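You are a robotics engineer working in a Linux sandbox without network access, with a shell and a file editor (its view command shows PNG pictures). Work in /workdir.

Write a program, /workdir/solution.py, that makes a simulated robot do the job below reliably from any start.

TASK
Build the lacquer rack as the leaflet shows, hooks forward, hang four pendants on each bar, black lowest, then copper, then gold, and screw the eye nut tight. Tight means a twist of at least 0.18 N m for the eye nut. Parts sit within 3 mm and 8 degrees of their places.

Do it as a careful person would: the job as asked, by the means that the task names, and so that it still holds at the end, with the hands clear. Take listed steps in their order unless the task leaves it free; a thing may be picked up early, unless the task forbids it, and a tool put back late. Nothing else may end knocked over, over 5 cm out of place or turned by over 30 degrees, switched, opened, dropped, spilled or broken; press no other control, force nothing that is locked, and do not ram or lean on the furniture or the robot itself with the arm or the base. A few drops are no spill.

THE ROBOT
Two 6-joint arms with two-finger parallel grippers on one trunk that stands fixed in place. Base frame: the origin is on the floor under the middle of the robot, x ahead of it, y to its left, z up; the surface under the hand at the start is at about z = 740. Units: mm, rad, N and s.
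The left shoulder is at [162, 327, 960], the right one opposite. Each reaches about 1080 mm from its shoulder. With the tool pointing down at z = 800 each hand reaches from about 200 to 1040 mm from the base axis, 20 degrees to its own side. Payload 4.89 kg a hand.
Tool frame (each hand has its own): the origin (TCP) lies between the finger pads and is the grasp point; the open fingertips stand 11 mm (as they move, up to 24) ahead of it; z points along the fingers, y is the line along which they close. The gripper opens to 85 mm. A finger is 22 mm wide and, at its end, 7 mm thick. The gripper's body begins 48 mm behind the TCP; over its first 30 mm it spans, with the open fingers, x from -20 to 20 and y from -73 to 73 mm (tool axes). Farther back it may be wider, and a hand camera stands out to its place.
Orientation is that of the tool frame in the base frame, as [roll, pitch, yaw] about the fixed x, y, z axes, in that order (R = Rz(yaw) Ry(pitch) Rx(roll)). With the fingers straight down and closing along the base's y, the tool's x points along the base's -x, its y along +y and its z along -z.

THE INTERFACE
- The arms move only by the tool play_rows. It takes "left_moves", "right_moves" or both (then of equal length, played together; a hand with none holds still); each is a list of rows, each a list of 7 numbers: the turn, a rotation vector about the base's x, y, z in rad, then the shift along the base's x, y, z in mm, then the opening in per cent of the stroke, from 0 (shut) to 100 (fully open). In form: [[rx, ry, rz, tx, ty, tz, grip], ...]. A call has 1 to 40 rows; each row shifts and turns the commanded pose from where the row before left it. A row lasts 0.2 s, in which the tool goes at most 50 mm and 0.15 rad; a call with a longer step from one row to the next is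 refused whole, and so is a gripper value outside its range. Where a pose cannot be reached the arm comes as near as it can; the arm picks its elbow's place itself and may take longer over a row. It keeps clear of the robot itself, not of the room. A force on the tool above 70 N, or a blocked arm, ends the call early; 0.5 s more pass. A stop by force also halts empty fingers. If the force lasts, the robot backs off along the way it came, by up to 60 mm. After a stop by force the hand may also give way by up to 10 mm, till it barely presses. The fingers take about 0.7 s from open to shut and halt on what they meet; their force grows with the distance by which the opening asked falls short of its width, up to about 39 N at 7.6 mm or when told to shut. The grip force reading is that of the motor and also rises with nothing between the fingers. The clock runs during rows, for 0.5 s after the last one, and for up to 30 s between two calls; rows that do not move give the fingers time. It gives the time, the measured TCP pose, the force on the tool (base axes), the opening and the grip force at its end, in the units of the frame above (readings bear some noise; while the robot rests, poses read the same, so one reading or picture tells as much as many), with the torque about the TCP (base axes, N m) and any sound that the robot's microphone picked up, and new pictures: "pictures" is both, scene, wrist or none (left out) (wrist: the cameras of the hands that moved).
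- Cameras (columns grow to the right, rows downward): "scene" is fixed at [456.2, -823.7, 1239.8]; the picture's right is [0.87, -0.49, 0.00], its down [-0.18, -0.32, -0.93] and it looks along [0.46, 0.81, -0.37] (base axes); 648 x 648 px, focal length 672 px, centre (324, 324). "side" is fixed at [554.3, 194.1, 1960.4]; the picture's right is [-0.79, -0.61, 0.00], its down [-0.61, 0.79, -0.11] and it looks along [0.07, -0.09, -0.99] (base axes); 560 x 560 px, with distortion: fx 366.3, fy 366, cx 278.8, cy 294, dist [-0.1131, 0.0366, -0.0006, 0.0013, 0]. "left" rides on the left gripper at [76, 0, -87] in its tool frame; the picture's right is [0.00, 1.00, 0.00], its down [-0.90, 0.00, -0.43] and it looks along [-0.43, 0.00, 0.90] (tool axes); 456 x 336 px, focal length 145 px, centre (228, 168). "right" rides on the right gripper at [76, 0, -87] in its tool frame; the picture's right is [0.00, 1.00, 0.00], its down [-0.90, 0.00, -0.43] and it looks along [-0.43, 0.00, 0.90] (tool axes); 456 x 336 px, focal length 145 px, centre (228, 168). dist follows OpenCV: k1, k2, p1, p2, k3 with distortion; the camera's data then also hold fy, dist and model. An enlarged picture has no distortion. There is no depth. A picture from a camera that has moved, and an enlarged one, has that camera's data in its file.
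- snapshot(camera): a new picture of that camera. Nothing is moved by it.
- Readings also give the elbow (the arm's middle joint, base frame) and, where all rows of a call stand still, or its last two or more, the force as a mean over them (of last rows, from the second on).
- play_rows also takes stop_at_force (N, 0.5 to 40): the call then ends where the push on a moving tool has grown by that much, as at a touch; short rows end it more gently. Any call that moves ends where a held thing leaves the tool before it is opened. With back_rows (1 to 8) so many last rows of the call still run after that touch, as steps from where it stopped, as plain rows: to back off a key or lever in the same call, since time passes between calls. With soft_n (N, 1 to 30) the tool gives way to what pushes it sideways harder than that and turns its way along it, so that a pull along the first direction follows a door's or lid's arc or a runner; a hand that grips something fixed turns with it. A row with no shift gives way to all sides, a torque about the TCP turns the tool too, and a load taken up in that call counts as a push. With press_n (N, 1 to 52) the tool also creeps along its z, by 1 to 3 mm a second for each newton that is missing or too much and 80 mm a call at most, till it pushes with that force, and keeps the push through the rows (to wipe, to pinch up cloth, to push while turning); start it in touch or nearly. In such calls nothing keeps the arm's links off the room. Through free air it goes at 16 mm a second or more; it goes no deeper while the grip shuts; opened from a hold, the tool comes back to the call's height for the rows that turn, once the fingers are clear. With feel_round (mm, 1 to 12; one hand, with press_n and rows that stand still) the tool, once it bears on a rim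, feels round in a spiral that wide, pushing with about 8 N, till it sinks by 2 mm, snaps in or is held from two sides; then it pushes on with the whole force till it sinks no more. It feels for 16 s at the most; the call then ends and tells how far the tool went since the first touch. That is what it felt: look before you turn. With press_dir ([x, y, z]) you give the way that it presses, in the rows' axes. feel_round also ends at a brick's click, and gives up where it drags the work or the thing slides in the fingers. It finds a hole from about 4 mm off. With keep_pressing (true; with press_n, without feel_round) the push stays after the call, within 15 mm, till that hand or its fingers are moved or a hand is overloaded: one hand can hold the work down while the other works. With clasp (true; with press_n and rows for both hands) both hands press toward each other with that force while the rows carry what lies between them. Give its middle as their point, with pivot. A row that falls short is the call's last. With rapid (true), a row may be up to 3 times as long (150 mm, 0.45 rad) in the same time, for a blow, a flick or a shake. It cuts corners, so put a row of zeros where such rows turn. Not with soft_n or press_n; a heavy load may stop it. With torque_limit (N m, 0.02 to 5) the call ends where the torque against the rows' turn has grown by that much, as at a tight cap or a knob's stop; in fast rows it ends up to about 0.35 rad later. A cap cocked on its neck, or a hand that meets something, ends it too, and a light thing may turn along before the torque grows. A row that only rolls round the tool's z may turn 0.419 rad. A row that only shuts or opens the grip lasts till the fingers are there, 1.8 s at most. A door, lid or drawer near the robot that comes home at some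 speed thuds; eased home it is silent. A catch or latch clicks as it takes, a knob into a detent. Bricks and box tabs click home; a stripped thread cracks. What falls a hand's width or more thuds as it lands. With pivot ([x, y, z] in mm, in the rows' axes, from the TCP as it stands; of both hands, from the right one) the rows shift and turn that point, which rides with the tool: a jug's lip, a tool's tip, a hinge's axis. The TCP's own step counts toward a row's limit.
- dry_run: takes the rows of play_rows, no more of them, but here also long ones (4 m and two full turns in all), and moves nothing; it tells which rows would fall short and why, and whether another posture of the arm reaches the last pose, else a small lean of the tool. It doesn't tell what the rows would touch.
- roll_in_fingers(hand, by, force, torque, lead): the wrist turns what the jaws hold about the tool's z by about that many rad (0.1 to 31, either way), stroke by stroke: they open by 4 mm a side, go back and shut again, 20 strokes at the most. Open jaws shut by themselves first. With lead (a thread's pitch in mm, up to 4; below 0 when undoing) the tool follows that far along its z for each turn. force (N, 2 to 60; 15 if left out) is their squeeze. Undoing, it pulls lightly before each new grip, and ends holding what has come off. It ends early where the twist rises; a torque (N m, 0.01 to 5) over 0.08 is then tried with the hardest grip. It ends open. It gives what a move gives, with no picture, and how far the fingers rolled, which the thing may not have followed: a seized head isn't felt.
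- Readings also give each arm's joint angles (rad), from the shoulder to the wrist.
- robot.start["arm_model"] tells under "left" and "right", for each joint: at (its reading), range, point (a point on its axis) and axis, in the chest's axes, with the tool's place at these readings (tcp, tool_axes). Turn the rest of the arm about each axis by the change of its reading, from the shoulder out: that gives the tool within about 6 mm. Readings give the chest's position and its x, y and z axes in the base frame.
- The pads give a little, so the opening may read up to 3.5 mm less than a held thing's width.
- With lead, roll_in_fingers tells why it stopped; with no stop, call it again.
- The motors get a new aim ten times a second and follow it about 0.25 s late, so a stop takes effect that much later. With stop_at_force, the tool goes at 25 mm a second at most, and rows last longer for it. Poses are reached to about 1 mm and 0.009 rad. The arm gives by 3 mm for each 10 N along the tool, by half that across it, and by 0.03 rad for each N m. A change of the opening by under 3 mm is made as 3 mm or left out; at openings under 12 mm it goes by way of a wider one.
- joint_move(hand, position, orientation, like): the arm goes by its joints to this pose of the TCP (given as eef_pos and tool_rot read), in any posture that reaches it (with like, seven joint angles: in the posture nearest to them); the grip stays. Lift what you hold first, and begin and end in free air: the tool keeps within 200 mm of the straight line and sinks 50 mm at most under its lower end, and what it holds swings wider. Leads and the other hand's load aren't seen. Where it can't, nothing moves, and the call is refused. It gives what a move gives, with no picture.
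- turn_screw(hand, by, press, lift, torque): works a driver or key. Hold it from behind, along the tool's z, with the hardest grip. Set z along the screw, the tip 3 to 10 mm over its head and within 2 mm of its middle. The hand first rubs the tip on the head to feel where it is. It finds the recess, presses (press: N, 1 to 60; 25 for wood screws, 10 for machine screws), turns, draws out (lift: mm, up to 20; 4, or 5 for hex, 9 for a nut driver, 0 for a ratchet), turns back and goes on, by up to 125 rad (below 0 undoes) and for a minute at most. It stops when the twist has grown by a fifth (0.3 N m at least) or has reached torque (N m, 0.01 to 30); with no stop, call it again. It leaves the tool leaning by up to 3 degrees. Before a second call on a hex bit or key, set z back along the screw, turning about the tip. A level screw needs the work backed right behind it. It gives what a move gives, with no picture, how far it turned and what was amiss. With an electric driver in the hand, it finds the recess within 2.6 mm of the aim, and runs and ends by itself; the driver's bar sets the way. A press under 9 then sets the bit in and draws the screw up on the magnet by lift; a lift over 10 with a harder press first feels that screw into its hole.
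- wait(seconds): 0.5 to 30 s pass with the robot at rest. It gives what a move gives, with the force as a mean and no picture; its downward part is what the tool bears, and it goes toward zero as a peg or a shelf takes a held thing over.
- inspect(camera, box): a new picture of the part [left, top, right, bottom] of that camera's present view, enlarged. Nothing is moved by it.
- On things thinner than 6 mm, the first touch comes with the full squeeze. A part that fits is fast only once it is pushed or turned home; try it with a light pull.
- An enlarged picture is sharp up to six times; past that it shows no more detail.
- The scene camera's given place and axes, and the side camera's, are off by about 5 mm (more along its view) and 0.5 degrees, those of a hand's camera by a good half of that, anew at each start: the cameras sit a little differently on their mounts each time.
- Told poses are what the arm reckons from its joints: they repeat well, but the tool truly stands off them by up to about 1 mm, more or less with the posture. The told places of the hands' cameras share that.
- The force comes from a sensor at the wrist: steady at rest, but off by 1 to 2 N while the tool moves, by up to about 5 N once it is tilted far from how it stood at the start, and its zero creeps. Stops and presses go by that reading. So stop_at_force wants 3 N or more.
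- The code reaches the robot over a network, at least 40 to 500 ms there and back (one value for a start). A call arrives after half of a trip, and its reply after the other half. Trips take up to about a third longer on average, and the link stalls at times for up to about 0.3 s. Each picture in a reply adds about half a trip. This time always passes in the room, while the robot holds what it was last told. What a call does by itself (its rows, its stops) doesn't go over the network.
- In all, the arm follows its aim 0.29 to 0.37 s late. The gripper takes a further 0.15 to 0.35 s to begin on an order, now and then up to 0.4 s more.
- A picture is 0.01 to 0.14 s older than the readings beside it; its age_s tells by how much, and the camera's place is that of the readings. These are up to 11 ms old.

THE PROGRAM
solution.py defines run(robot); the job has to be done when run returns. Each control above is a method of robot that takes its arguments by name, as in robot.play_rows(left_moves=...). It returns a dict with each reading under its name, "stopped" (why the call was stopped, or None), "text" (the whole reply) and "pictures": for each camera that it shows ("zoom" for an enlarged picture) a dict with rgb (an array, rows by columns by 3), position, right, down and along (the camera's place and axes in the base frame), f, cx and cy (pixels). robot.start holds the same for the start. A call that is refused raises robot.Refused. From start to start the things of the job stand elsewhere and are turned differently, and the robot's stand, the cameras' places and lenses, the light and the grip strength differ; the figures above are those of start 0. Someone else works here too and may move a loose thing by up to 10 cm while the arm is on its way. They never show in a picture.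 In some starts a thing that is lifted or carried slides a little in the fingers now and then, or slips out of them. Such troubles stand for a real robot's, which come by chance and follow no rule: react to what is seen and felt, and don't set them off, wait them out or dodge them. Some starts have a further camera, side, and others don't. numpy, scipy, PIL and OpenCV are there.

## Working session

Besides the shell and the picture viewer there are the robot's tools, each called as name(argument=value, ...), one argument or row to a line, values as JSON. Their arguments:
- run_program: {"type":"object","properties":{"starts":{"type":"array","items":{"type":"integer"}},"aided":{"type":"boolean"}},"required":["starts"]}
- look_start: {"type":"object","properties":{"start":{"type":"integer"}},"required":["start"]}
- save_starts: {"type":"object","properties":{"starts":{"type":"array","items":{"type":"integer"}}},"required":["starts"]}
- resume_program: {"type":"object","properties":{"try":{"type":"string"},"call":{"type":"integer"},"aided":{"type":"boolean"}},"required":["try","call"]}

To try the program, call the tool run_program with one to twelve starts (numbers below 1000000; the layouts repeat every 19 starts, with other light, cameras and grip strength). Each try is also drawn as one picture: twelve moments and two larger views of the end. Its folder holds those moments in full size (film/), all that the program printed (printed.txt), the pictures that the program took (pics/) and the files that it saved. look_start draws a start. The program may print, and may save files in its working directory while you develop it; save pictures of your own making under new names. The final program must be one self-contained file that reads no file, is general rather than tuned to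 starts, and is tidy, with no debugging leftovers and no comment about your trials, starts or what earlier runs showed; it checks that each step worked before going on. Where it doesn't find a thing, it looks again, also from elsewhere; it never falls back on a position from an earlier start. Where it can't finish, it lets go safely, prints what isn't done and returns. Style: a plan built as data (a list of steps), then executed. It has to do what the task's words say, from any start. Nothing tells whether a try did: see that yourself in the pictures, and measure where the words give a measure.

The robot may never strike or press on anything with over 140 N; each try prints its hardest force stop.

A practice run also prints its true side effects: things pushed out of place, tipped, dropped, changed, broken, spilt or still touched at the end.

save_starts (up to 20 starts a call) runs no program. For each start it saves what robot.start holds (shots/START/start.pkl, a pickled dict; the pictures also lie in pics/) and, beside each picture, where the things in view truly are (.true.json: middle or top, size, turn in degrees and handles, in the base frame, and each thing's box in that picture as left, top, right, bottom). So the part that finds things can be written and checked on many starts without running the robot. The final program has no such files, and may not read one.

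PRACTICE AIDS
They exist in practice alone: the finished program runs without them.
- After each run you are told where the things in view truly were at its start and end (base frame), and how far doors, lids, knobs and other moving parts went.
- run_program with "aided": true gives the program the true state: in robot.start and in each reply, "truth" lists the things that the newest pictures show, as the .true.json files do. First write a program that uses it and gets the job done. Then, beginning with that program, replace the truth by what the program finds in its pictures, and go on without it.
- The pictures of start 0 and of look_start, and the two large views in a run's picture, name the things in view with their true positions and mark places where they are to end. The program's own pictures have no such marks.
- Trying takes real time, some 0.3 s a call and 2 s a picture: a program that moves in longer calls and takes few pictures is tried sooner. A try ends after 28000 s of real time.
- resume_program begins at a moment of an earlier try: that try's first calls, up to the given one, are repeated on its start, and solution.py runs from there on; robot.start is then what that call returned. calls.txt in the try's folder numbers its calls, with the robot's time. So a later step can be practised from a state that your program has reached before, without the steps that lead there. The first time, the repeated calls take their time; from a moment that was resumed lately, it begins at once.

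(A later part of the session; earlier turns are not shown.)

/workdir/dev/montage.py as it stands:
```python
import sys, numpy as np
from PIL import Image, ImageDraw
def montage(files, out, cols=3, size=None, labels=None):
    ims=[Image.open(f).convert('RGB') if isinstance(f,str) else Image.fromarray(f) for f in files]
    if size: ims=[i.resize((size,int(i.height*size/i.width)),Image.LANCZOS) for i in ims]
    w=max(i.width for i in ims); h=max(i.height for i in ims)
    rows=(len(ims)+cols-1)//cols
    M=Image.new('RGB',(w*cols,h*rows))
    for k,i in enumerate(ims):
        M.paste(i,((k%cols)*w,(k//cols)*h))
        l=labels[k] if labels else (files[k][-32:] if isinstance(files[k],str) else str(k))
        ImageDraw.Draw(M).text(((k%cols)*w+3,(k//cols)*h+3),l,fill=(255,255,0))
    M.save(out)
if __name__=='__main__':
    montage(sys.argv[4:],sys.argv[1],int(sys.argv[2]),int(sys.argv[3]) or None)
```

```bash
cd /workdir; cat dev/src/80_job.py
```

```text
# ---------------------------------------------------------------- the job

TIGHT = 0.28
TRIES = 12
# How far a thing may be from its seat and still count as seated, in the form of `freedoms`.
PLAY = {"sleeve": dict(x=1.5, y=1.5, z=1.5), "bar": dict(x=0.7, y=0.7, z=1.5, rx=1, rz=1),
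        "pendant": dict(x=1.5, y=1.5, z=2.5, rx=2, ry=3, rz=4), "nut": dict(x=0.7, y=0.7, z=3)}


class Job:
    """Carries out the steps of the plan."""

    def __init__(self, robot):
        readings = dict(robot.start)
        self.arms = {hand: Arm(robot, hand, readings) for hand in HANDS}
        self.world, self.surveys = World(), 0
        self.carrying = None   # the move whose thing is in a hand
        self.begun = {}        # kind and colour for each seat to which a thing has been taken
        self.tight = False

    # ------------------------------------------------ getting about

    def space(self, hand, without=None):
        return Space(self.world, hand, self.arms[OTHER[hand]].pose, without)

    def travel(self, arm, goal, opening=None, first=(), move=None):
        """Takes a free way to a pose after some fixed first poses, with the thing of a move in the hand or empty."""
        gap = arm.gap if opening is None else opening
        load = move and Load(move.thing.shape, move.held)
        space, start = self.space(arm.hand, move and move.thing), (arm.pose, *first)[-1]
        way = space.route(start, goal, gap, load, TRAVEL_ROOM) or space.route(start, goal, gap, load, TRAVEL_ROOM / 3)
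        if way is None:
            raise Trouble(f"there is no free way for the {arm.hand} hand")
        if opening is not None:
            arm.opening = opening
        arm.go([*first, *way])

    def park(self, hand):
        if np.linalg.norm(self.arms[hand].pose.p - home(hand).p) > 15:
            self.travel(self.arms[hand], home(hand))

    def move_both(self, poses):
        rows = {hand: self.arms[hand].rows([poses[hand]]) for hand in HANDS}
        length = max(map(len, rows.values()))
        moves = {f"{hand}_moves": rows[hand] + [self.arms[hand].row()] * (length - len(rows[hand])) for hand in HANDS}
        if stopped := self.arms["left"].call("play_rows", **moves):
            raise Trouble(f"the hands didn't get to their lookouts: {stopped}")

    # ------------------------------------------------ looking

    def survey(self):
        """Views of the whole bench by both hands, from other places each time."""
        shift = LOOKOUT_SHIFTS[self.surveys % len(LOOKOUT_SHIFTS)]
        self.surveys += 1
        views = {hand: [] for hand in HANDS}
        for arm in self.arms.values():
            arm.opening = STROKE
        for place in LOOKOUTS:
            self.move_both({hand: lookout(hand, place, shift) for hand in HANDS})
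            for hand, arm in self.arms.items():
                if arm.calibration < 0.75:
                    arm.calibrate()
                views[hand].append(arm.view((85, 0, 370, 210)))
        for place in LOOKOUTS[-2], LOOKOUTS[0]:
            self.move_both({hand: lookout(hand, place) for hand in HANDS})
        for hand, arm in self.arms.items():
            arm.bench = bench_colour(views[hand])
            for view in views[hand]:
                view.camera, view.bench = view.hand_pose @ arm.mount, arm.bench
        return views["left"] + views["right"]

    def see_resting(self, arm, thing, spread=3.0):
        """Measures a thing that rests on the bench or in its slot, and tells whether it is there."""
        in_slot = self.world.in_slot(thing)
        free = slot_freedoms(thing.pose) if in_slot else resting_freedoms(thing.kind, thing.pose, spread)
        view = arm.look_at(thing, 10 + 2 * spread)
        found = fit(thing.shape, thing.colour, thing.pose, [view], free, self.world.around(thing))
        if found.match >= FAIR_MATCH:
            thing.pose = levelled("nut", found.pose) if thing.kind == "nut" else found.pose
        return found.match >= (POOR_MATCH if in_slot else FAIR_MATCH)

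    def see_held(self, move):
        """Measures where a thing sits between the fingers now; it may have slid."""
        arm, thing = self.arms[move.hand], move.thing
        if not self.holds(move):
            raise Trouble(f"the {thing.name} has left the fingers")
        thing.pose = arm.pose @ move.held
        free = freedoms(arm.pose.R, x=1.5, z=1.5, ry=2.5)
        if thing.kind in ROUND_AXIS:
            free = np.vstack([free, freedoms(thing.pose.R, **{"r" + ROUND_AXIS[thing.kind]: 3})])
        views = [arm.look_at(thing, 16)]
        measure = functools.partial(fit, thing.shape, thing.colour, thing.pose, views, others=self.world.around(thing))
        firm, slid = measure(free), measure(3 * free)
        found = slid if slid.match > firm.match + 0.06 else firm
        if found.match >= POOR_MATCH:
            thing.pose, move.held = found.pose, arm.pose.inverse() @ found.pose

    def see_post(self, arm, thing):
        """How far the post's top stands from where it is believed to be."""
        foot = self.world.foot
        view = arm.look(foot.pose @ box((-8, 8), (-8, 8), (POST_TOP - 25, STUD_TOP)))
        others = [(other.shape, other.pose) for other in {thing, *self.world.rack} - {foot}]
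        across = unit(np.cross(Z, foot.pose.p - view.camera.p))
        free = np.array([np.r_[1.5 * across, 0, 0, 0], np.r_[0.7 * Z, 0, 0, 0]])
        found = fit(SHAPES["post"], "steel", foot.pose, [view], free, others)
        return (found.pose.p - foot.pose.p) * (1, 1, 0) * (found.match > 0.25)

    def see_seated(self, thing, seat, views, least):
        """Enters a thing in the rack if the views show it at a seat, and takes it off if they show it gone."""
        pose = self.world.foot.pose @ seat
        fitter = functools.partial(best_spin, views, "nut", "gold", pose) if thing.kind == "nut" else \
            functools.partial(fit, thing.shape, thing.colour, pose, views)
        thing.pose = pose
        found = fitter(freedoms(pose.R, **PLAY[thing.kind]), self.world.around(thing))
        thing.sure = found.match >= least or bool(thing.seat) and found.count < 40
        thing.pose, thing.seat = (found.pose, seat) if thing.sure else (pose, None)
        return thing.sure

    def examine(self, suspect):
        """Looks closely round a suspect from three sides, and enters the thing as it lies if it is there."""
        world, place = self.world, vec(*suspect.middle[:2], TABLE + 22)
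        others, choices = world.around(suspect), {hand: [] for hand in HANDS}
        for hand in HANDS:
            space = Space(world, hand, home(OTHER[hand]))
            for yaw, lean, distance in itertools.product(range(-150, 151, 30), (0, 15, 35), (110, 180)):
                pose = backed(Pose(place, tool(yaw, lean)), distance)
                if space.room(pose, STROKE) >= TRAVEL_ROOM:
                    eye = (pose @ NOMINAL_MOUNT).p
                    hidden = np.any([shape.hides(at, eye, place + circle(15, count=6)) for shape, at in others] + [[False] * 6], 0)
                    choices[hand].append((60 * hidden.mean() + lean / 3 + distance / 8 + abs(yaw) / 20, eye - place, pose))
        hand = max(HANDS, key=lambda hand: sum(cost < 45 for cost, *_ in choices[hand]) + 0.01 * len(choices[hand]))
        arm, views = self.arms[hand], []
        self.park(OTHER[hand])
        for _ in range(3 if choices[hand] else 0):
            rays = [view.camera.p - place for view in views]
            *_, pose = min(choices[hand], key=lambda choice: choice[0] - min([45] + [angle(choice[1], ray) for ray in rays]))
            self.travel(arm, pose, STROKE)
            views.append(arm.look(np.vstack([place + circle(85), suspect.pose @ suspect.shape.corners])))
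        return world.identify(views, suspect)

    def measure_rack(self, spread=2.0):
        """Measures the foot and its post from both sides."""
        foot, whole, close = self.world.foot, [], []
        for hand in sorted(HANDS, key=lambda hand: np.linalg.norm(self.arms[hand].pose.p - foot.pose.p)):
            arm, top = self.arms[hand], foot.pose @ box((-8, 8), (-8, 8), (POST_TOP - 30, STUD_TOP))
            self.park(OTHER[hand])
            self.travel(arm, backed(Pose(top.mean(0) + 45 * Z, tool(-45 * SIDE[hand], 30)), 70), 60)
            whole.append(arm.look(foot.pose @ foot.shape.corners, 10 + 2 * spread))
            close.append(arm.look(top, 10 + 2 * spread))
        stack = [(thing.shape, thing.pose) for thing in self.world.rack if thing is not foot]
        found = fit(foot.shape, foot.colour, foot.pose, whole, freedoms(x=spread, y=spread, rz=spread / 2), stack)
        post = fit(SHAPES["post"], "steel", found.pose, close, freedoms(x=1, y=1), stack)
        if found.match < 0.5:
            raise Trouble("the foot isn't where it should be")
        self.world.shift_rack(post.pose if post.match > 0.25 else found.pose)

    def view_rack(self):
        """A view of the whole rack by each hand, from the side."""
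        foot, views = self.world.foot.pose, []
        for hand in HANDS:
            arm, space = self.arms[hand], Space(self.world, hand, home(OTHER[hand]))
            yaws = sorted(range(-30, 100, 10), key=lambda yaw: abs(yaw - 45) / 100 - abs(turn(Z, -SIDE[hand] * yaw)[:, 0] @ foot.R[:, 0]))
            poses = [Pose(foot.p + turn(Z, -SIDE[hand] * yaw) @ (-120, 0, 270), tool(-SIDE[hand] * yaw, 45)) for yaw in yaws]
            if pose := next((pose for pose in poses if space.room(pose, STROKE) >= TRAVEL_ROOM), None):
                self.park(OTHER[hand])
                self.travel(arm, pose, STROKE)
                views.append(arm.look(foot @ box((0, 20), (-140, 140), (PLATE_TOP, STUD_TOP))))
        return views

    def see_rack(self):
        """Looks at the seats where a thing may have come off, or on unchecked, and names what isn't there."""
        gone, views = [], self.view_rack() if self.begun else []
        for seat, (kind, colour) in self.begun.items():
            known = next((thing for thing in self.world.rack if thing.seat is seat), None)
            if not known or kind == "pendant" or kind == "nut" and not self.tight:
                thing = known or Thing(kind, colour, seat)
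                if not self.see_seated(thing, seat, views, FAIR_MATCH):
                    gone.append(thing.name)
                elif not known:
                    self.world.things.append(thing)
        return gone

    # ------------------------------------------------ picking up and putting down

    def holds(self, move):
        gap, width = self.arms[move.hand].gap, move.grip.width
        return abs(gap - width) < 3.5 if width else gap > 4

    def pick(self, move):
        arm, thing, grip = self.arms[move.hand], move.thing, move.grip
        self.park(OTHER[move.hand])
        thing.pose, thing.sure = thing.pose @ move.twin, False
        self.travel(arm, backed(thing.pose @ grip.pose, APPROACH), grip.opening)
        if not self.see_resting(arm, thing):
            raise Trouble(f"the {thing.name} isn't where it was")
        at = thing.pose @ grip.pose
        for way in [backed(at, APPROACH - 25), at], [at]:
            arm.feel(way + [at + -grip.sink * Z] * bool(grip.sink), 10)
            if arrived := np.linalg.norm(arm.pose.p - at.p) < 2.5 + grip.sink:
                arm.set_opening(0)
                break
        if not arrived or not self.holds(move):
            arm.set_opening(grip.opening)
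            arm.go([backed(at, APPROACH)], 0.5)
            raise Trouble(f"the fingers missed the {thing.name}" if arrived else f"something is in the way at the {thing.name}")
        move.held = grip.pose.inverse() + (at.p - arm.pose.p) @ at.R * (1, 0, 1)
        move.origin, self.carrying = thing.pose, move

    def carry(self, move, pose):
        arm = self.arms[move.hand]
        lift = max(0.0, move.origin.p[2] + LIFT.get(move.thing.kind, 20) - (arm.pose @ move.held).p[2])
        self.travel(arm, pose @ move.held.inverse(), first=[arm.pose + lift * Z] * bool(lift), move=move)

    def let_go(self, move):
        arm = self.arms[move.hand]
        move.thing.pose = arm.pose @ move.held
        arm.set_opening(move.grip.opening)
        self.carrying = None

    def set_down(self, move, pose):
        """Carries a thing to a pose on the bench or in a slot, and leaves it there."""
        arm, at = self.arms[move.hand], pose @ move.held.inverse()
        self.carry(move, pose + LIFT.get(move.thing.kind, 20) * Z)
        arm.feel([at + -1.5 * Z], 10)
        if arm.pose.p[2] > at.p[2] + 8:
            arm.press(8, feel_round=4, press_dir=[0, 0, -1])
        arm.go([arm.pose + 0.7 * Z])
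        self.let_go(move)
        arm.go([backed(arm.pose, APPROACH)])

    def relocate(self, move):
        arm, thing = self.arms[move.hand], move.thing
        self.pick(move)
        self.set_down(move, move.target)
        thing.pose = move.target
        self.world.settle(thing)
        thing.sure = thing.kind != "nut" and self.see_resting(arm, thing, 4)
        if not thing.sure:
            self.world.things.remove(thing)
            if not self.examine(thing):
                raise Trouble(f"the {thing.name} didn't stay where it was put")

    def bring_nearer(self, things, seat=None):
        """Moves one of some things, or else what blocks it, to a free place where it is easier to take, if that can be done."""
        beside = [other for other in self.world.loose if not self.world.in_slot(other) and other not in things
                  and min(other.shape.distance(other.pose.inverse() @ thing.middle[None], 100) for thing in things) < 100]
        for group, goal, avoid in ((things, seat, ()), (beside, None, things)):
            for level, thing in itertools.product((1, 2), sorted(group, key=lambda thing: thing.pose.p[0])):
                if level < len(GRIPS[thing.kind]) and (move := Planner(self.world, thing, goal).relocation(level, avoid)):
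                    self.relocate(move)
                    return True
        return False

    # ------------------------------------------------ fitting things to the rack

    def aim(self, move, aside):
        """Brings a thing near the stud and measures both. Gives the tool's poses over the stud and at the seat."""
        over, seat = way_in(move.thing.kind, move.target)
        self.carry(move, over + aside)
        self.see_held(move)
        shift = self.see_post(self.arms[move.hand], move.thing)
        return (over + shift) @ move.held.inverse(), (seat + shift) @ move.held.inverse()

    def thread(self, move):
        """Slides a sleeve or a bar down the post, or else takes it up again and tells so."""
        arm, thing = self.arms[move.hand], move.thing
        over, seat = self.aim(move, move.target.R @ (-24, 0, 6) if thing.kind == "bar" else 3 * Z)
        arm.go([over + 2 * Z], 0.4)
        here = over
        for _ in range(3):
            arm.feel([here, Pose((*here.p[:2], seat.p[2] - 3), here.R)], 15)
            if arm.pose.p[2] < min(seat.p[2] + 9, over.p[2] - 24):
                self.let_go(move)
                arm.go([way_out(thing.kind, arm.pose)])
                return True
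            if arm.pose.p[2] > over.p[2] - 28:
                arm.press(10, feel_round=4, press_dir=[0, 0, -1])
            here = arm.pose + -Z
        arm.go([Pose((*arm.pose.p[:2], over.p[2] + 20), arm.pose.R)], 0.2)
        return False

    def hang(self, move):
        """Hangs a pendant on its hook, or else backs off and tells so."""
        arm, foot = self.arms[move.hand], self.world.foot.pose
        bar = min((bar for bar in self.world.rack if bar.kind == "bar"), key=lambda bar: abs(bar.pose.p[2] - move.target.p[2]))
        bar.pose = foot @ bar.seat
        hook = bar.pose.inverse() @ move.target
        self.carry(move, way_in("pendant", move.target)[0])
        self.see_held(move)
        view = arm.look(bar.pose @ hook @ box((-25, 15), (-90, 90), (10, 26)))
        found = fit(bar.shape, bar.colour, bar.pose, [view], freedoms(bar.pose.R, rx=1.5, rz=0.5, y=0.5), self.world.around(bar))
        if found.match >= FAIR_MATCH:
            bar.pose = found.pose
        path = [pose @ move.held.inverse() for pose in way_in("pendant", Pose((bar.pose @ hook).p, move.target.R))]
        arm.feel(path[1:], 8, 0.12)
        if np.linalg.norm(arm.pose.p - path[-1].p) > 5:
            arm.go([pose for pose in path[:0:-1] if pose.p[2] > arm.pose.p[2]] + path[:1], 0.2)
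            return False
        self.let_go(move)
        arm.go([way_out("pendant", arm.pose)], 0.6)
        return True

    def screw(self, move):
        """Sets the nut on the stud and turns it down, or else takes it up again and tells so."""
        arm = self.arms[move.hand]
        over, _ = self.aim(move, 4 * Z - 16 * (move.target @ move.held.inverse()).R[:, 0])
        arm.go([over + -2 * Z], 0.3)
        arm.press(8, feel_round=4)
        if arm.pose.p[2] > over.p[2] - 7:
            arm.go([over + 10 * Z], 0.3)
            return False
        self.wind(move)
        return True

    def wind(self, move):
        """Turns the nut till the twist rises, and lets it go."""
        arm, self.carrying = self.arms[move.hand], None
        for _ in range(8):
            if stopped := arm.call("roll_in_fingers", hand=move.hand, by=31, lead=1, torque=TIGHT, force=20):
                break
        self.let_go(move)
        self.tight = "twist" in (stopped or "") and move.thing.pose.p[2] < move.target.p[2] + 3
        arm.go([backed(arm.pose, APPROACH)])

    # ------------------------------------------------ steps

    def withdraw(self):
        """Puts back what a hand still holds, and takes both hands to where they wait."""
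        if move := self.carrying:
            self.arms[move.hand].set_opening(0)
            if self.holds(move) and move.thing.kind != "foot":
                with contextlib.suppress(Trouble):
                    self.set_down(move, move.origin)
            if self.carrying:
                self.let_go(move)
        for hand in HANDS:
            self.park(hand)
        return True

    def take_stock(self):
        """Empties the hands and finds out where everything is."""
        world = self.world
        if self.surveys:
            self.withdraw()
        views = self.survey()
        if world.is_read:
            world.follow_foot(views)
            if world.rack:
                self.measure_rack(3)
                self.see_rack()
            world.review(views)
            world.map_clutter(views)
        else:
            world.read(views)
            if world.lacking():
                views += self.survey()
                world.read(views)
            if not world.is_read:
                raise Trouble("the foot or the stands aren't in sight")
        for part in world.lacking():
            for suspect in world.suspects(views, *part):
                if part in world.lacking() and self.examine(suspect):
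                    world.map_clutter(views)
        return True

    def clear_site(self):
        space = self.world.work_space
        in_the_way = [thing for thing in self.world.loose if space.distance(thing.pose @ thing.shape.skin) < 8]
        return not (in_the_way and self.bring_nearer(in_the_way))

    def fetch_foot(self):
        """Slides the foot to the site. It is heavy, so it is held low on its post and hardly leaves the bench."""
        foot, site = self.world.foot, self.world.site
        if np.linalg.norm(foot.pose.p - site.p) < 35:
            if not foot.seat:
                self.measure_rack(8)
            foot.seat, foot.sure = Pose(), True
            return True
        move = Planner(self.world, foot, site).direct()
        if move is None:
            raise Trouble("no grip on the foot is free")
        self.pick(move)
        arm, lift = self.arms[move.hand], LIFT["foot"] * Z
        there = arm.pose + (site.p - foot.pose.p)
        if stopped := arm.play(arm.rows([arm.pose + lift, there + lift], 0.17)):
            raise Trouble(f"the foot doesn't come along: {stopped}")
        arm.feel([Pose((*arm.pose.p[:2], there.p[2]), arm.pose.R)], 20)
        self.let_go(move)
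        foot.pose = Pose((*foot.pose.p[:2], TABLE), site.R)
        arm.go([backed(arm.pose, APPROACH)])
        return False

    def lay_out(self):
        """Brings the parts nearer that an arm couldn't reach past the growing rack."""
        far = [thing for thing in self.world.loose if thing.kind in ("bar", "nut")
               and not Planner(self.world, thing).handy(thing.pose)]
        return not (far and self.bring_nearer(far))

    def fit_part(self, kind, colour, seat):
        if any(thing.seat is seat for thing in self.world.things):
            return True
        loose = [thing for thing in self.world.loose if (thing.kind, thing.colour) == (kind, colour)]
        if not loose:
            raise Trouble(f"no loose {kind} is in sight")
        moves = [move for thing in loose if (move := Planner(self.world, thing, self.world.foot.pose @ seat).direct())]
        if not moves:
            if not self.bring_nearer(loose, self.world.foot.pose @ seat):
                raise Trouble(f"no grip on the {loose[0].name} is free")
            return False
        move = max(moves, key=lambda move: move.score)
        thing, fitter = move.thing, {"sleeve": self.thread, "bar": self.thread, "pendant": self.hang, "nut": self.screw}[kind]
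        self.pick(move)
        self.begun[seat] = kind, colour
        if not any(fitter(move) for _ in range(3)):
            raise Trouble(f"the {thing.name} doesn't go on")
        if self.tight:
            thing.seat, thing.sure = seat, True
        elif not self.see_seated(thing, seat, [self.arms[move.hand].look_at(thing, 20)], POOR_MATCH):
            raise Trouble(f"the {thing.name} isn't seen in its place")
        return True

    def tighten(self):
        """Takes the nut on the stud again if it hasn't come tight yet."""
        if self.tight:
            return True
        nut = next(thing for thing in self.world.rack if thing.kind == "nut")
        picks = Planner(self.world, nut).best_picks(GRIPS["nut"][0])
        if not picks:
            raise Trouble("no grip on the nut is free")
        move = replace(picks[0], target=self.world.foot.pose @ nut.seat)
        self.pick(move)
        self.wind(move)
        if not self.tight:
            raise Trouble("the nut hasn't come tight")
        return True

    def check_rack(self):
        if gone := self.see_rack():
            raise Trouble(f"not seen on the rack: {', '.join(gone)}")
        return True


@dataclass(eq=False)
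class Step:
    what: str
    action: object     # a method of Job; it tells whether the step is done, or has only come nearer
    arguments: tuple = ()


def make_plan():
    plan = [Step("find the parts", Job.take_stock), Step("clear the foot's way", Job.clear_site),
            Step("slide the foot within reach", Job.fetch_foot), Step("clear the bench round the foot", Job.clear_site),
            Step("lay the far parts within reach", Job.lay_out)]
    height = PLATE_TOP
    for tier, colour in enumerate(("black", "copper", "gold"), 1):
        plan.append(Step(f"sleeve {tier}", Job.fit_part, ("sleeve", "white", Pose(height * Z))))
        height += SLEEVE_LENGTH
        plan.append(Step(f"bar {tier}", Job.fit_part, ("bar", "green", Pose(height * Z))))
        plan += [Step(f"{colour} pendant {number}", Job.fit_part, ("pendant", colour, Pose(HUNG + (0, y, height))))
                 for number, y in enumerate(HOOKS, 1)]
        height += HUB_HEIGHT
    return plan + [Step("eye nut", Job.fit_part, ("nut", "gold", Pose(height * Z))), Step("tighten the nut", Job.tighten),
                   Step("check the rack", Job.check_rack), Step("hands clear", Job.withdraw)]


def carry_out(job, plan):
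    """Works through the plan, from its top again after any trouble, and gives the steps that stay undone."""
    tries, position = collections.Counter(), 0
    while position < len(plan):
        step = plan[position]
        if tries[step] >= TRIES:
            with contextlib.suppress(Trouble):
                job.withdraw()
            break
        try:
            if step.action(job, *step.arguments):
                position += 1
                continue
        except (Trouble, ValueError, LookupError) as trouble:
            print(f"{step.what}: {trouble}")
            position = 0
        tries[step] += 1
    return plan[position:]


def run(robot):
    undone = carry_out(Job(robot), make_plan())
    print("Not done: " + ", ".join(step.what for step in undone) if undone else "The rack is built.")
```

```bash
cd /workdir; cat dev/mock.py dev/mockall.sh dev/faults.py dev/x/trace.py dev/x/rec.py dev/ed.py dev/tf.sh dev/tr.sh dev/tp.sh; nproc; free -m
```

```text
"""offline planner test with perfect perception: python3 dev/mock.py LAYOUT..."""
exec(open('/workdir/dev/common.py').read())
class Fake:
    class Refused(Exception): pass
    def __init__(s,n):
        s.start=shot(n); s.s=dict(s.start,pictures={},stopped=None); s.P={h:tpose(s.s,h) for h in HANDS}; s.n=0; s.job=None
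    def play_rows(s,**kw):
        s.n+=1; s.s['stopped']=None; n=0
        for h in HANDS:
            P=s.P[h]; rows=kw.get(h+'_moves',[])
            assert len(rows)<=40
            for r in rows:
                assert np.linalg.norm(r[3:6])<=50 and np.linalg.norm(r[:3])<=.15,r
                P=P.nudged(np.r_[r[3:6],r[:3]])
                if arm_posture(h,P,.1) is None: print('   NO IK',h,P.p.round(),P.R[:,2].round(2))
            if rows:
                g=rows[-1][6]*.85; s.s[h+'_finger_gap']=g if g>0 else (s.move.grip.width or 22); n=len(rows)
            if 'feel_round' in kw and rows: P=P+-9*Z
            s.P[h]=P; s.s[h+'_eef_pos']=P.p.tolist(); s.s[h+'_tool_rot']=Rotation.from_matrix(P.R).as_euler('xyz').tolist()
        s.s['time']+=1.3+.2*n*(2 if 'stop_at_force' in kw else 1); return dict(s.s)
    def roll_in_fingers(s,hand,**kw):
        s.P[hand]=s.P[hand]+-5*Z; s.s[hand+'_eef_pos']=s.P[hand].p.tolist(); s.s['time']+=200; return dict(s.s,stopped='twist')
def survey(self):
    for p in LOOKOUTS[:1]: self.move_both({h:lookout(h,p) for h in HANDS})
    if self.world.things:
        pickle.dump([(t.kind,t.colour,t.pose.p,t.pose.R,t.seat and t.seat.p) for t in self.world.things],open(f'/tmp/stuck{S}.pkl','wb')); raise SystemExit('RESURVEY')
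    self.surveys+=1
    return []
def read(self,views):
    T,self.clutter,self.elbow_room=pickle.load(open(f'/workdir/dev/cache/W{S}.pkl','rb'))
    self.things=[Thing(k,c,Pose(p,R)) for k,c,p,R in T]
    self.read_once=True
    print(f' foot yaw {heading(self.foot.pose.R[:,0]):.0f} site {self.site.p[:2].round()}',end='')
Job.survey=survey; World.read=read
import os
if os.environ.get('SITE'): SITE_A,SITE_B,SITE_C=eval(os.environ['SITE'])
Arm.look=lambda s,*a,**k: type('V',(),dict(camera=s.pose@s.mount))
fit=lambda shape,colour,pose,*a,**k: Fit(pose,1,1,100)
def examine(self,thing):
    t=R.move.target
    thing.pose=flat(*t.p[:2],77) if t.R[2,2]>.9 and thing.kind=='nut' else t
    self.world.things.append(thing); return True
Job.examine=examine
best_spin=lambda views,kind,colour,pose,*a: Fit(pose,1,1,100)
_pick=Job.pick
def pick(self,move):
    R.move=move; t=move.thing; at=t.pose@move.twin@move.grip.pose; lv=[i for i,L in enumerate(GRIPS[t.kind]) if any(g is move.grip for g in L)][0]
    if VERB or ALL and t.kind!='pendant' and (lv or move.score<12): print(f"  {t.name} ({t.pose.p[0]:.0f},{t.pose.p[1]:.0f}) {move.hand[0]} L{lv} w{move.grip.width} lean{angle(at.R[:,2],-Z):.0f}>{heading(at.R[:,2]):.0f} s{move.score:.0f}"+('' if lv==0 else f" -> ({move.target.p[0]:.0f},{move.target.p[1]:.0f})"),end=';')
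    return _pick(self,move)
Job.pick=pick
_route=Space.route
def route(self,start,goal,gap,load=None,*a):
    r=_route(self,start,goal,gap,load,*a)
    if r is None and a[0]>10: print(' (tight route)',end='')
    elif r is None:
        print('\n  NOROUTE',self.hand,gap,[ (chart(self.hand,p)[:3].round(),np.degrees(chart(self.hand,p)[3:]).round(),round(self.room(p,gap,load),1),why(self,p,gap)) for p in (start,goal)])
    return r
Space.route=route
_tr=Trouble.__init__
def tr(self,*a):
    w=JOB.world; pickle.dump([(t.kind,t.colour,t.pose.p,t.pose.R,t.seat and t.seat.p) for t in w.things],open(f'/tmp/stuck{S}.pkl','wb'))
    raise SystemExit('TROUBLE '+a[0]+f' rack {len(w.rack)}')
Trouble.__init__=tr
_ji=Job.__init__
def ji(self,r):
    global JOB; JOB=self; _ji(self,r)
Job.__init__=ji
if '-d' in sys.argv:
    rng=np.random.default_rng(int(os.environ.get('SEED',0))); _fp=Job.fit_part; _done={}
    def fit_part(self,kind,colour,seat):
        if kind!='pendant' or any(t.seat is seat for t in self.world.things): return _fp(self,kind,colour,seat)
        w=self.world; t=[t for t in w.loose if (t.kind,t.colour)==(kind,colour)][0]; old=t.pose
        while True:
            up=rng.random()<.25; p=w.foot.pose.p+(rng.uniform(-130,260),rng.uniform(-330,330),0)
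            t.pose=flat(*p[:2],rng.uniform(0,360))@(Pose(25*Z,turn(X,rng.uniform(0,360))) if up else RESTS['pendant'][0].pose)
            if w.foot.shape.coloured[0].distance(w.foot.pose.inverse()@(p+8*Z))<0: t.pose=t.pose+16.5*Z
            if w.free_round(p[None])[0]>40 and lies_free(kind,t.pose,w.around(t)) and all(o.shape.distance(o.pose.inverse()@(t.pose@t.shape.skin),3)>0 for o in w.things if o is not t): break
        others=[o for o in w.loose if (o.kind,o.colour)==(kind,colour) and o is not t]; t0=time.time(); start=t.pose.p[:2].round()
        for o in others: o.colour='x'
        n=0; Trouble.__init__=_tr
        try:
            while not _fp(self,kind,colour,seat):
                n+=1
                if n>5: raise Trouble('LOOP')
            print(f" {'U' if up else 'F'}{n}/{time.time()-t0:.0f}s",end='',flush=True)
        except Trouble as e:
            print(f"\n  FAIL {colour} y{seat.p[1]:.0f} {'U' if up else 'F'}{n} from {start} rel {(w.foot.pose.inverse()@t.pose.p).round()} now {t.pose.p.round()} up{t.pose.R[2].round(2)} {time.time()-t0:.0f}s: {e}",flush=True)
            pickle.dump([(t.kind,t.colour,t.pose.p,t.pose.R,t.seat and t.seat.p) for t in w.things],open(f'/tmp/stuck{S}.pkl','wb'))
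            t.pose,t.seat=w.foot.pose@seat,seat; self.carrying=None
            for h in HANDS: R.P[h]=home(h); R.play_rows()
            for a in self.arms.values(): a.readings.update(R.s)
        Trouble.__init__=tr
        for o in others: o.colour=colour
        return True
    Job.fit_part=fit_part
VERB='-v' in sys.argv; ALL='-a' in sys.argv
for S in [int(a) for a in sys.argv[1:] if a[0]!='-']:
    t=time.time(); R=Fake(S); print(f'{S}:',end='')
    try: run(R)
    except SystemExit as e: print(e)
    print(f'   [{R.n} calls, sim {R.s["time"]:.0f} s, cpu {time.time()-t:.0f} s]',flush=True)
cd /workdir; export OMP_NUM_THREADS=1 OPENBLAS_NUM_THREADS=1
(timeout 560 python3 dev/mock.py 0 1 2 3 4 5 6 7 8 > /tmp/mA.txt 2>&1 & timeout 560 python3 dev/mock.py 9 10 11 12 13 14 15 16 17 18 > /tmp/mB.txt 2>&1; wait); cat /tmp/mA.txt /tmp/mB.txt
"""python3 dev/faults.py "{start: [(kind, nth, share)]}" [last step] -> /tmp/faults.py"""
import sys,pickle
F=eval(sys.argv[1]); K={int(round(sum(pickle.load(open(f'/workdir/shots/{s}/start.pkl','rb'))['left_eef_pos'][:2])*10)):f for s,f in F.items()}
assert len(K)==len(F)
t=f'\n_FAULTS = {K}\n'
if len(sys.argv)>2: t+=f'''_make = make_plan
def make_plan():
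    p = _make(); return p[:[s.what for s in p].index({sys.argv[2]!r}) + 1] + p[-2:]
'''
open('/tmp/faults.py','w').write(open('/workdir/dev/x/fault.py').read()+t)


# ---- dev harness: logs fits and moves to trace.txt
_T = open('trace.txt', 'w'); _S = dict(job=None, troubles=0, quiet=False)
def _log(*a):
    j = _S['job']; arm = j.arms['left']
    print(f"[{arm.robot.n} {arm.readings['time']:.0f}s]", *a, file=_T, flush=True)
def _f(v, d=1): return '(' + ','.join(f'{x:.{d}f}' for x in v) + ')'
_init = Job.__init__
def _new_init(self, robot): _init(self, robot); _S['job'] = self
Job.__init__ = _new_init
_fit = fit
def fit(shape, colour, pose, views, free, others=(), **kw):
    r = _fit(shape, colour, pose, views, free, others, **kw)
    if not _S['quiet']:
        import sys
        kind = [k for k, s in SHAPES.items() if s is shape]; d = pose.step_to(r.pose)
        who = sys._getframe(1).f_code.co_name; who = sys._getframe(2).f_code.co_name if who == 'refit' else who
        _log('  fit', who, kind[0] if kind else '?', f'm{r.match:.2f} e{r.extra:.2f} n{r.count}', 'd', _f(d[:3]), _f(np.degrees(d[3:])), 'at', _f(r.pose.p), f'{heading(r.pose.R[:, 0]):.1f}')
    return r
def _hush(owner, name, tell):
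    old = getattr(owner, name) if owner else globals()[name]
    def new(*a, **k):
        was, _S['quiet'] = _S['quiet'], True
        try: r = old(*a, **k)
        finally: _S['quiet'] = was
        if not was: _log(name, tell(r, *a))
        return r
    setattr(owner, name, new) if owner else globals().update({name: new})
def _tell(t): return f"{t.name[:6]}{_f(t.middle, 0)}up{_f(t.pose.R[2], 2)}"
def _fitted(r): return f"m{r.match:.2f}/{r.worst:.2f} n{r.count} at {_f(r.pose.p)} up{_f(r.pose.R[2], 2)}"
_hush(World, 'read', lambda r, w, *a: (' '.join(t.name[:6] + _f(t.pose.p[:2], 0) for t in w.things if t.kind not in ('pendant', 'stand')), w.lacking()))
_hush(World, 'review', lambda r, w, *a: w.lacking())
_hush(World, 'follow_foot', lambda r, w, *a: _f(w.foot.pose.p))
_hush(World, 'suspects', lambda r, w, *a: ' '.join(map(_tell, r)))
_hush(None, 'search_fallen', lambda r, *a: ' | '.join(map(_fitted, r[:2])))
_hush(None, 'best_spin', lambda r, *a: _fitted(r))
def _dump(owner, name):
    old = getattr(owner, name)
    def new(w, views, *a):
        import pickle
        P = lambda p: p and (p.p, p.R); T = lambda t: (t.kind, t.colour, P(t.pose), P(t.seat), t.sure)
        pickle.dump((list(map(T, w.things)), list(map(T, w.lost)), np.packbits(w.bench), {c: np.packbits(d) for c, d in w.decoys.items()}, w.clutter.astype('f4'), w.elbow_room.astype('f4'),
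                     [T(x) if isinstance(x, Thing) else x for x in a]), open(f"{name}{_S['job'].arms['left'].robot.n}.pkl", 'wb'))
        return old(w, views, *a)
    setattr(owner, name, new)
_dump(World, 'identify'); _dump(World, 'suspects'); _dump(World, 'map_clutter') if 0 else None
_examine = Job.examine
def _new_examine(self, suspect):
    _log('EXAMINE', _tell(suspect)); r = _examine(self, suspect); _log('  ->', _tell(self.world.things[-1]) if r else 'nothing'); return r
Job.examine = _new_examine
_carry_out = carry_out
def carry_out(job, plan):
    import traceback
    def guard(action):
        def guarded(*a):
            try: return action(*a)
            except Trouble: raise
            except Exception:
                _log('CRASH', traceback.format_exc()); Trouble('crash'); raise
        return guarded
    for step in plan: step.action = guard(step.action)
    return _carry_out(job, plan)
_pick = Job.pick
def _new_pick(self, move):
    t = move.thing; at = t.pose @ move.twin @ move.grip.pose
    _log('PICK', t.name, _f(t.pose.p, 0), move.hand, f'w{move.grip.width} lean{angle(at.R[:, 2], -Z):.0f}>{heading(at.R[:, 2]):.0f} s{move.score:.0f}', '->', _f(move.target.p, 0), 'up', _f(move.target.R[2], 2))
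    return _pick(self, move)
Job.pick = _new_pick
_call = Arm.call
def _new_call(self, control, **kw):
    stopped = _call(self, control, **kw); r = self.readings; h = self.hand
    rows = kw.get(h + '_moves', ())
    if stopped or len(kw) > 1 or len(rows) == 1:
        _log('  ', control[:4], h[0], len(rows), {k[:5]: v for k, v in kw.items() if 'moves' not in k and k != 'hand'}, _f(r[h + '_eef_pos']), 'F', _f(r[h + '_contact_force']), 'gap', self.gap, (stopped or '')[:90])
    return stopped
Arm.call = _new_call
class _Abort(BaseException): pass
def _new_trouble(self, *a):
    _log('TROUBLE', a[0][:150]); _S['troubles'] += 1
    if _S['troubles'] > MAX_TROUBLES: raise _Abort('too many troubles: ' + a[0])
Trouble.__init__ = _new_trouble
MAX_TROUBLES = 7


# ---- dev harness: records every call and reply
import pickle as _pickle, time as _time, traceback as _tb, zlib as _zlib
def _pack(r):
    r = dict(r)
    if r.get('pictures'):
        r['pictures'] = {k: dict(p, rgb=cv2.imencode('.png', p['rgb'])[1].tobytes()) for k, p in r['pictures'].items()}
    return r
class _Rec:
    def __init__(s, robot):
        s._r = robot; s.start = robot.start; s.Refused = robot.Refused
        s._f = open('rec.pkl', 'wb'); _pickle.dump(('start', {}, _pack(robot.start)), s._f); s.n = 0
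    def __getattr__(s, name):
        def call(**kw):
            try:
                r = getattr(s._r, name)(**kw)
            except s.Refused as e:
                _pickle.dump((name, kw, str(e)), s._f); s._f.flush(); raise
            s.n += 1
            _pickle.dump((name, kw, _pack(r)), s._f); s._f.flush()
            return r
        return call
_run = run
def run(robot):
    t = _time.time(); r = _Rec(robot)
    try: _run(r)
    except _Abort as e: print('ABORT', e)
    finally: print(f'[{r.n} calls, wall {_time.time()-t:.0f} s, cpu {_time.process_time():.0f} s, {__import__("resource").getrusage(0).ru_maxrss // 1024} MB]')
def edit(p, *pairs):
    p='/workdir/dev/src/'+p if '/' not in p else p; s=open(p).read()
    for a,b in pairs:
        assert s.count(a)==1,(p,a,s.count(a)); s=s.replace(a,b)
    open(p,'w').write(s)
def between(p, a, b, new):
    """replaces from the start of a up to the start of b (or the end)"""
    p='/workdir/dev/src/'+p; s=open(p).read(); assert s.count(a)==1,(a,s.count(a)); i=s.index(a); j=s.index(b,i) if b else len(s)
    open(p,'w').write(s[:i]+new+s[j:])
# dev/tf.sh RUN: the trace, filtered
grep -Ev "play l [0-9]+ \{\} .* gap 85|fit see_seated|fit measure_rack|follow_foot|search_fallen" runs/$1/trace.txt | sed -e 's/stopped in row \([0-9]*\) ([a-z]* hand): /ROW\1 /; s/; the commanded.*//; s/the force on the tool changed by as much as was asked.*/touch/; s/    play/ p/'
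# dev/tr.sh RUN [lines before]: the trace round each trouble
grep -v "fit spot" runs/$1/trace.txt | grep -Ev "play l [0-9]+ \{\} .* gap 85" | sed -e 's/stopped in row \([0-9]*\) ([a-z]* hand): /ROW\1 /; s/; the commanded.*//; s/the force on the tool changed by as much as was asked.*/touch/; s/    play/ p/' | grep -B${2:-4} TROUBLE | cut -c1-${3:-150}
# dev/tp.sh RUN PATTERN [after] [nth]: the trace after the nth match
n=$(grep -n "$2" runs/$1/trace.txt | sed -n "${4:-1}p" | cut -d: -f1)
tail -n +$n runs/$1/trace.txt | grep -Ev "play l [0-9]+ \{\} .* gap 85|fit see_seated|fit measure_rack|follow_foot" | sed -e 's/stopped in row \([0-9]*\) ([a-z]* hand): /ROW\1 /; s/; the commanded.*//; s/the force on the tool changed by as much as was asked.*/touch/; s/    play/ p/' | head -${3:-20} | cut -c1-${5:-170}
2
               total        used        free      shared  buff/cache   available
Mem:            3987         358        3442          13         420        3628
Swap:              0           0           0
```

```bash
cd /workdir; cat dev/ov.py dev/common.py dev/x/fault.py; ls runs | tail -30; ls runs/023_start21
```

```text
"""ov(run, call, [(kind, pose)...]) -> picture of a look with outlines"""
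exec(open('/workdir/dev/common.py').read())
@functools.lru_cache(None)
def runinfo(run):
    P=recs.pics(run); M={}; Q={}
    for p in P:
        if p['cam'] in HANDS and p['zoom'] and abs(p['f']-290)<8 and p['state'][p['cam']+'_finger_gap']>80 and Q.get(p['cam'],0)<.75:
            m,q=calibrate_mount(p)
            if q>Q.get(p['cam'],0): M[p['cam']],Q[p['cam']]=m,q
    V={}
    for p in P:
        if p['cam'] in HANDS and p['zoom']:
            h=p['cam']; T=tpose(p['state'],h); v=View(p,T@M[h],T,p['state'][h+'_finger_gap']); v.name=h; v.raw=p['rgb']; v.truth=p['state'].get('truth'); V[p['call']]=v
    S=[v for c,v in V.items() if c<25 and 225<v.focal<240]
    for h in HANDS:
        b=bench_colour([v for v in S if v.name==h])
        for v in V.values():
            if v.name==h: v.bench=b
    return V
def callview(run,n):
    """n as in trace.txt (refused calls aren't counted there)"""
    return runinfo(run)[n]
def lying_nut(x,y,yaw): return Pose((x,y,756.5),turn(Z,yaw+180)@turn(Y,108.6))
def show(ims,cols,size=None,names=None): montage(ims,'/workdir/dev/v/m1.png',cols,size,names)
def grey(m): return np.repeat((m*255).astype('u1')[...,None],3,2)
def dumped(run,name,n):
    """the world and arguments as they were at identify/suspects call n"""
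    T,L,b,d,c,e,a=pickle.load(open(f'/workdir/runs/{run}/{name}{n}.pkl','rb')); w=World()
    U=lambda m: np.unpackbits(m)[:BENCH[...,0].size].reshape(BENCH.shape[:2])>0
    mk=lambda t: Thing(t[0],t[1],Pose(*t[2]),t[3] and Pose(*t[3]),t[4])
    w.things,w.lost,w.bench,w.decoys,w.clutter,w.elbow_room=list(map(mk,T)),list(map(mk,L)),U(b),{k:U(m) for k,m in d.items()},c.astype(float),e.astype(float)
    return w,[mk(x) if isinstance(x,tuple) else x for x in a]
def last_views(run,n,k):
    V=runinfo(run); return [V[c] for c in sorted(V) if c<=n][-k:]
def tell(t): return f"{t.name} {t.middle.round(1)} up{t.pose.R[2].round(2)}"
import sys,pickle,json,glob,time; sys.path.insert(0,'/workdir/dev')
import recs
from montage import montage
exec(compile(recs.source(),'src','exec'))
np.set_printoptions(precision=2,suppress=True,linewidth=200)
def tpose(s,h): return Pose(s[h+'_eef_pos'],Rotation.from_euler('xyz',s[h+'_tool_rot']).as_matrix())
def told(p): return Pose(p['position'],np.array([p['right'],p['down'],p['along']]).T)
def truth(start):
    T={}
    for f in glob.glob(f'/workdir/shots/{start%19}/pics/*.true.json'):
        for t in json.load(open(f))['things']: T[(t['name'],tuple(t['centre']))]=t
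    return list(T.values())
def tpart(t):
    n=t['name']; c=np.array(t['centre']); R=turn(Z,t['yaw']-90)
    if 'foot' in n: return 'foot',Pose(c-25*R[:,0]-119*Z,R)
    if 'bar' in n: return 'bar',Pose(c-11.5*R[:,0]-8*Z,R)
    if 'sleeve' in n: return 'sleeve',Pose(c-27*Z)
    return n.split()[0],Pose(c,R)
def shot(s): return pickle.load(open(f'/workdir/shots/{s}/start.pkl','rb'))
def survey_views(run,zoom=True):
    P=recs.pics(run); M={}
    for p in P:
        if p['cam'] in HANDS and 280<p['f']<300 and p['cam'] not in M: M[p['cam']]=calibrate_mount(p)[0]
    V=[]
    for p in P:
        if p['cam'] in HANDS and (200<p['f']<280 if zoom else p['f']<200):
            h=p['cam']; T=tpose(p['state'],h); v=View(p,T@M[h],T,p['state'][h+'_finger_gap']); v.name=h; v.raw=p['rgb']; V.append(v)
    return V
def with_bench(V):
    for h in HANDS:
        b=bench_colour([v for v in V if v.name==h])
        for v in V:
            if v.name==h: v.bench=b
    return V
def draw(v,items,k=2,crop=None):
    im=cv2.resize(getattr(v,'raw',v.rgb.astype('u1')),None,fx=k,fy=k,interpolation=cv2.INTER_CUBIC); U=[]
    for shape,pose,*o in items:
        p,n,c=outline(shape,pose,v,*o); uv=(v.project(p)+.5)*k-.5; U.append(uv)
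        for u,cc in zip(uv,c): im[int(round(u[1])),int(round(u[0]))]=(255,0,255) if cc else (0,255,255)
    if crop:
        U=np.vstack(U); m=((U.min(0)+U.max(0))/2 if len(U) else np.array([400,300])).astype(int); x=np.clip(m[0]-crop//2,0,im.shape[1]-crop); y=np.clip(m[1]-crop//2,0,im.shape[0]-crop); im=im[y:y+crop,x:x+crop]
    return im
def cached(s):
    V=[]
    for p,c,h,b,n in pickle.load(open(f'/workdir/dev/cache/V{s}.pkl','rb')):
        v=View(p,Pose(*c),Pose(*h),85,b); v.name=n; v.raw=p['rgb']; V.append(v)
    return V
def world(S,stuck=False):
    w=World(); T,w.clutter,w.elbow_room=pickle.load(open(f'/workdir/dev/cache/W{S}.pkl','rb'))
    w.things=[Thing(k,c,Pose(p,R)) for k,c,p,R in T]
    if stuck:
        T=pickle.load(open(f'/tmp/stuck{S}.pkl','rb')); w.things=[Thing(k,c,Pose(p,R),None if pl is None else Pose(pl)) for k,c,p,R,pl in T]
    return w
def why(space,pose,gap):
    links=link_balls(space.hand,pose)
    if links is None: return 'IK'
    (balls,radii),hand=links,hand_shape(round(gap)); corners,fingers=pose@hand.corners,hand.corners[:,2]>-30
    trunk=np.vstack([corners,balls[14:]-radii[14:,None]*X])
    d=dict(tip=corners[fingers,2].min()-TABLE,body=corners[~fingers,2].min()-TABLE,armT=(balls[:,2]-radii).min()-TABLE-10,arm=(space.tall.query(balls,distance_upper_bound=120)[0]-radii).min()-8,trunk=np.maximum(trunk[:,0]-TRUNK_FRONT,np.abs(trunk[:,1])-TRUNK_SIDE).min(),hand=space.distance(hand,pose,15))
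    return ' '.join(f'{k}={v:.1f}' for k,v in d.items() if v<15)
def plan_view(w,marks=(),k=.55):
    im=np.full((int(1000*k),int(1320*k),3),235,'u1'); px=lambda P:np.c_[(660-P[:,1])*k,(1200-P[:,0])*k].round().astype(np.int32)
    er=cv2.resize((w.elbow_room>0).astype('u1')[::-1,::-1],im.shape[1::-1],interpolation=0); im[er==0]=170
    C=w.clutter[np.argsort(w.clutter[:,2])]
    for u,z in zip(px(C),C[:,2]): cv2.circle(im,tuple(map(int,u)),2,(int(min(255,(z-740)*1.2)),80,int(max(0,200-(z-740)))),-1)
    col=dict(green=(0,150,0),white=(255,255,255),slate=(60,70,100),gold=(220,180,0),black=(0,0,0),copper=(200,90,30),brown=(120,80,40))
    for t in w.things:
        for pc in t.shape.pieces: cv2.fillConvexPoly(im,cv2.convexHull(px(t.pose@pc.corners)),col[t.colour])
    for P,c in marks:
        for u in px(np.atleast_2d(P)): cv2.circle(im,tuple(map(int,u)),2,c,-1)
    return im


# ---- dev harness: opens the fingers in the middle of chosen carries. _FAULTS = {key: [(kind, nth, share)...]}
_carry, _go, _counts, _seen_moves = Job.carry, Arm.go, collections.Counter(), []
def _new_carry(self, move, pose):
    if move not in _seen_moves:
        _seen_moves.append(move); _counts[move.thing.kind] += 1
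        key = int(round(sum(self.arms['left'].robot.start['left_eef_pos'][:2]) * 10))
        for kind, nth, share in _FAULTS.get(key, ()):
            if (kind, nth) == (move.thing.kind, _counts[kind]): _S['drop'] = share, move.grip.opening
    return _carry(self, move, pose)
def _new_go(self, poses, pace=1.0):
    if drop := _S.pop('drop', None):
        rows = self.rows(poses, pace); k = min(int(len(rows) * drop[0]), len(rows) - 1); self.opening = drop[1]
        rows = rows[:k] + [r[:6] + self.row()[6:] for r in (rows[k:] + [self.row()] * 4)[:4]]
        self.play(rows); _S['troubles'] -= 1
        raise Trouble('INJECTED drop')
    return _go(self, poses, pace)
Job.carry, Arm.go = _new_carry, _new_go
_fit_part = Job.fit_part
def _new_fit_part(self, kind, colour, seat):
    key = int(round(sum(self.arms['left'].robot.start['left_eef_pos'][:2]) * 10))
    for k, a, b in _FAULTS.get(key, ()):
        if k == 'colour' and colour in (a, b) and kind == 'pendant': return _fit_part(self, kind, a if colour == b else b, seat)
    return _fit_part(self, kind, colour, seat)
Job.fit_part = _new_fit_part
018_start4
018_start6
018_start7
018_start9
019_start14
020_start14
021_start10
021_start11
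021_start12
021_start3
021_start4
021_start5
021_start6
021_start9
022_start10
022_start12
022_start15
022_start3
022_start4
022_start5
022_start6
022_start9
023_start21
023_start22
023_start23
023_start25
023_start26
023_start27
023_start28
023_start31
calls.txt
film
film.png
identify155.pkl
identify170.pkl
identify73.pkl
pics
printed.txt
rec.pkl
solution.py
suspects148.pkl
suspects67.pkl
trace.txt
```

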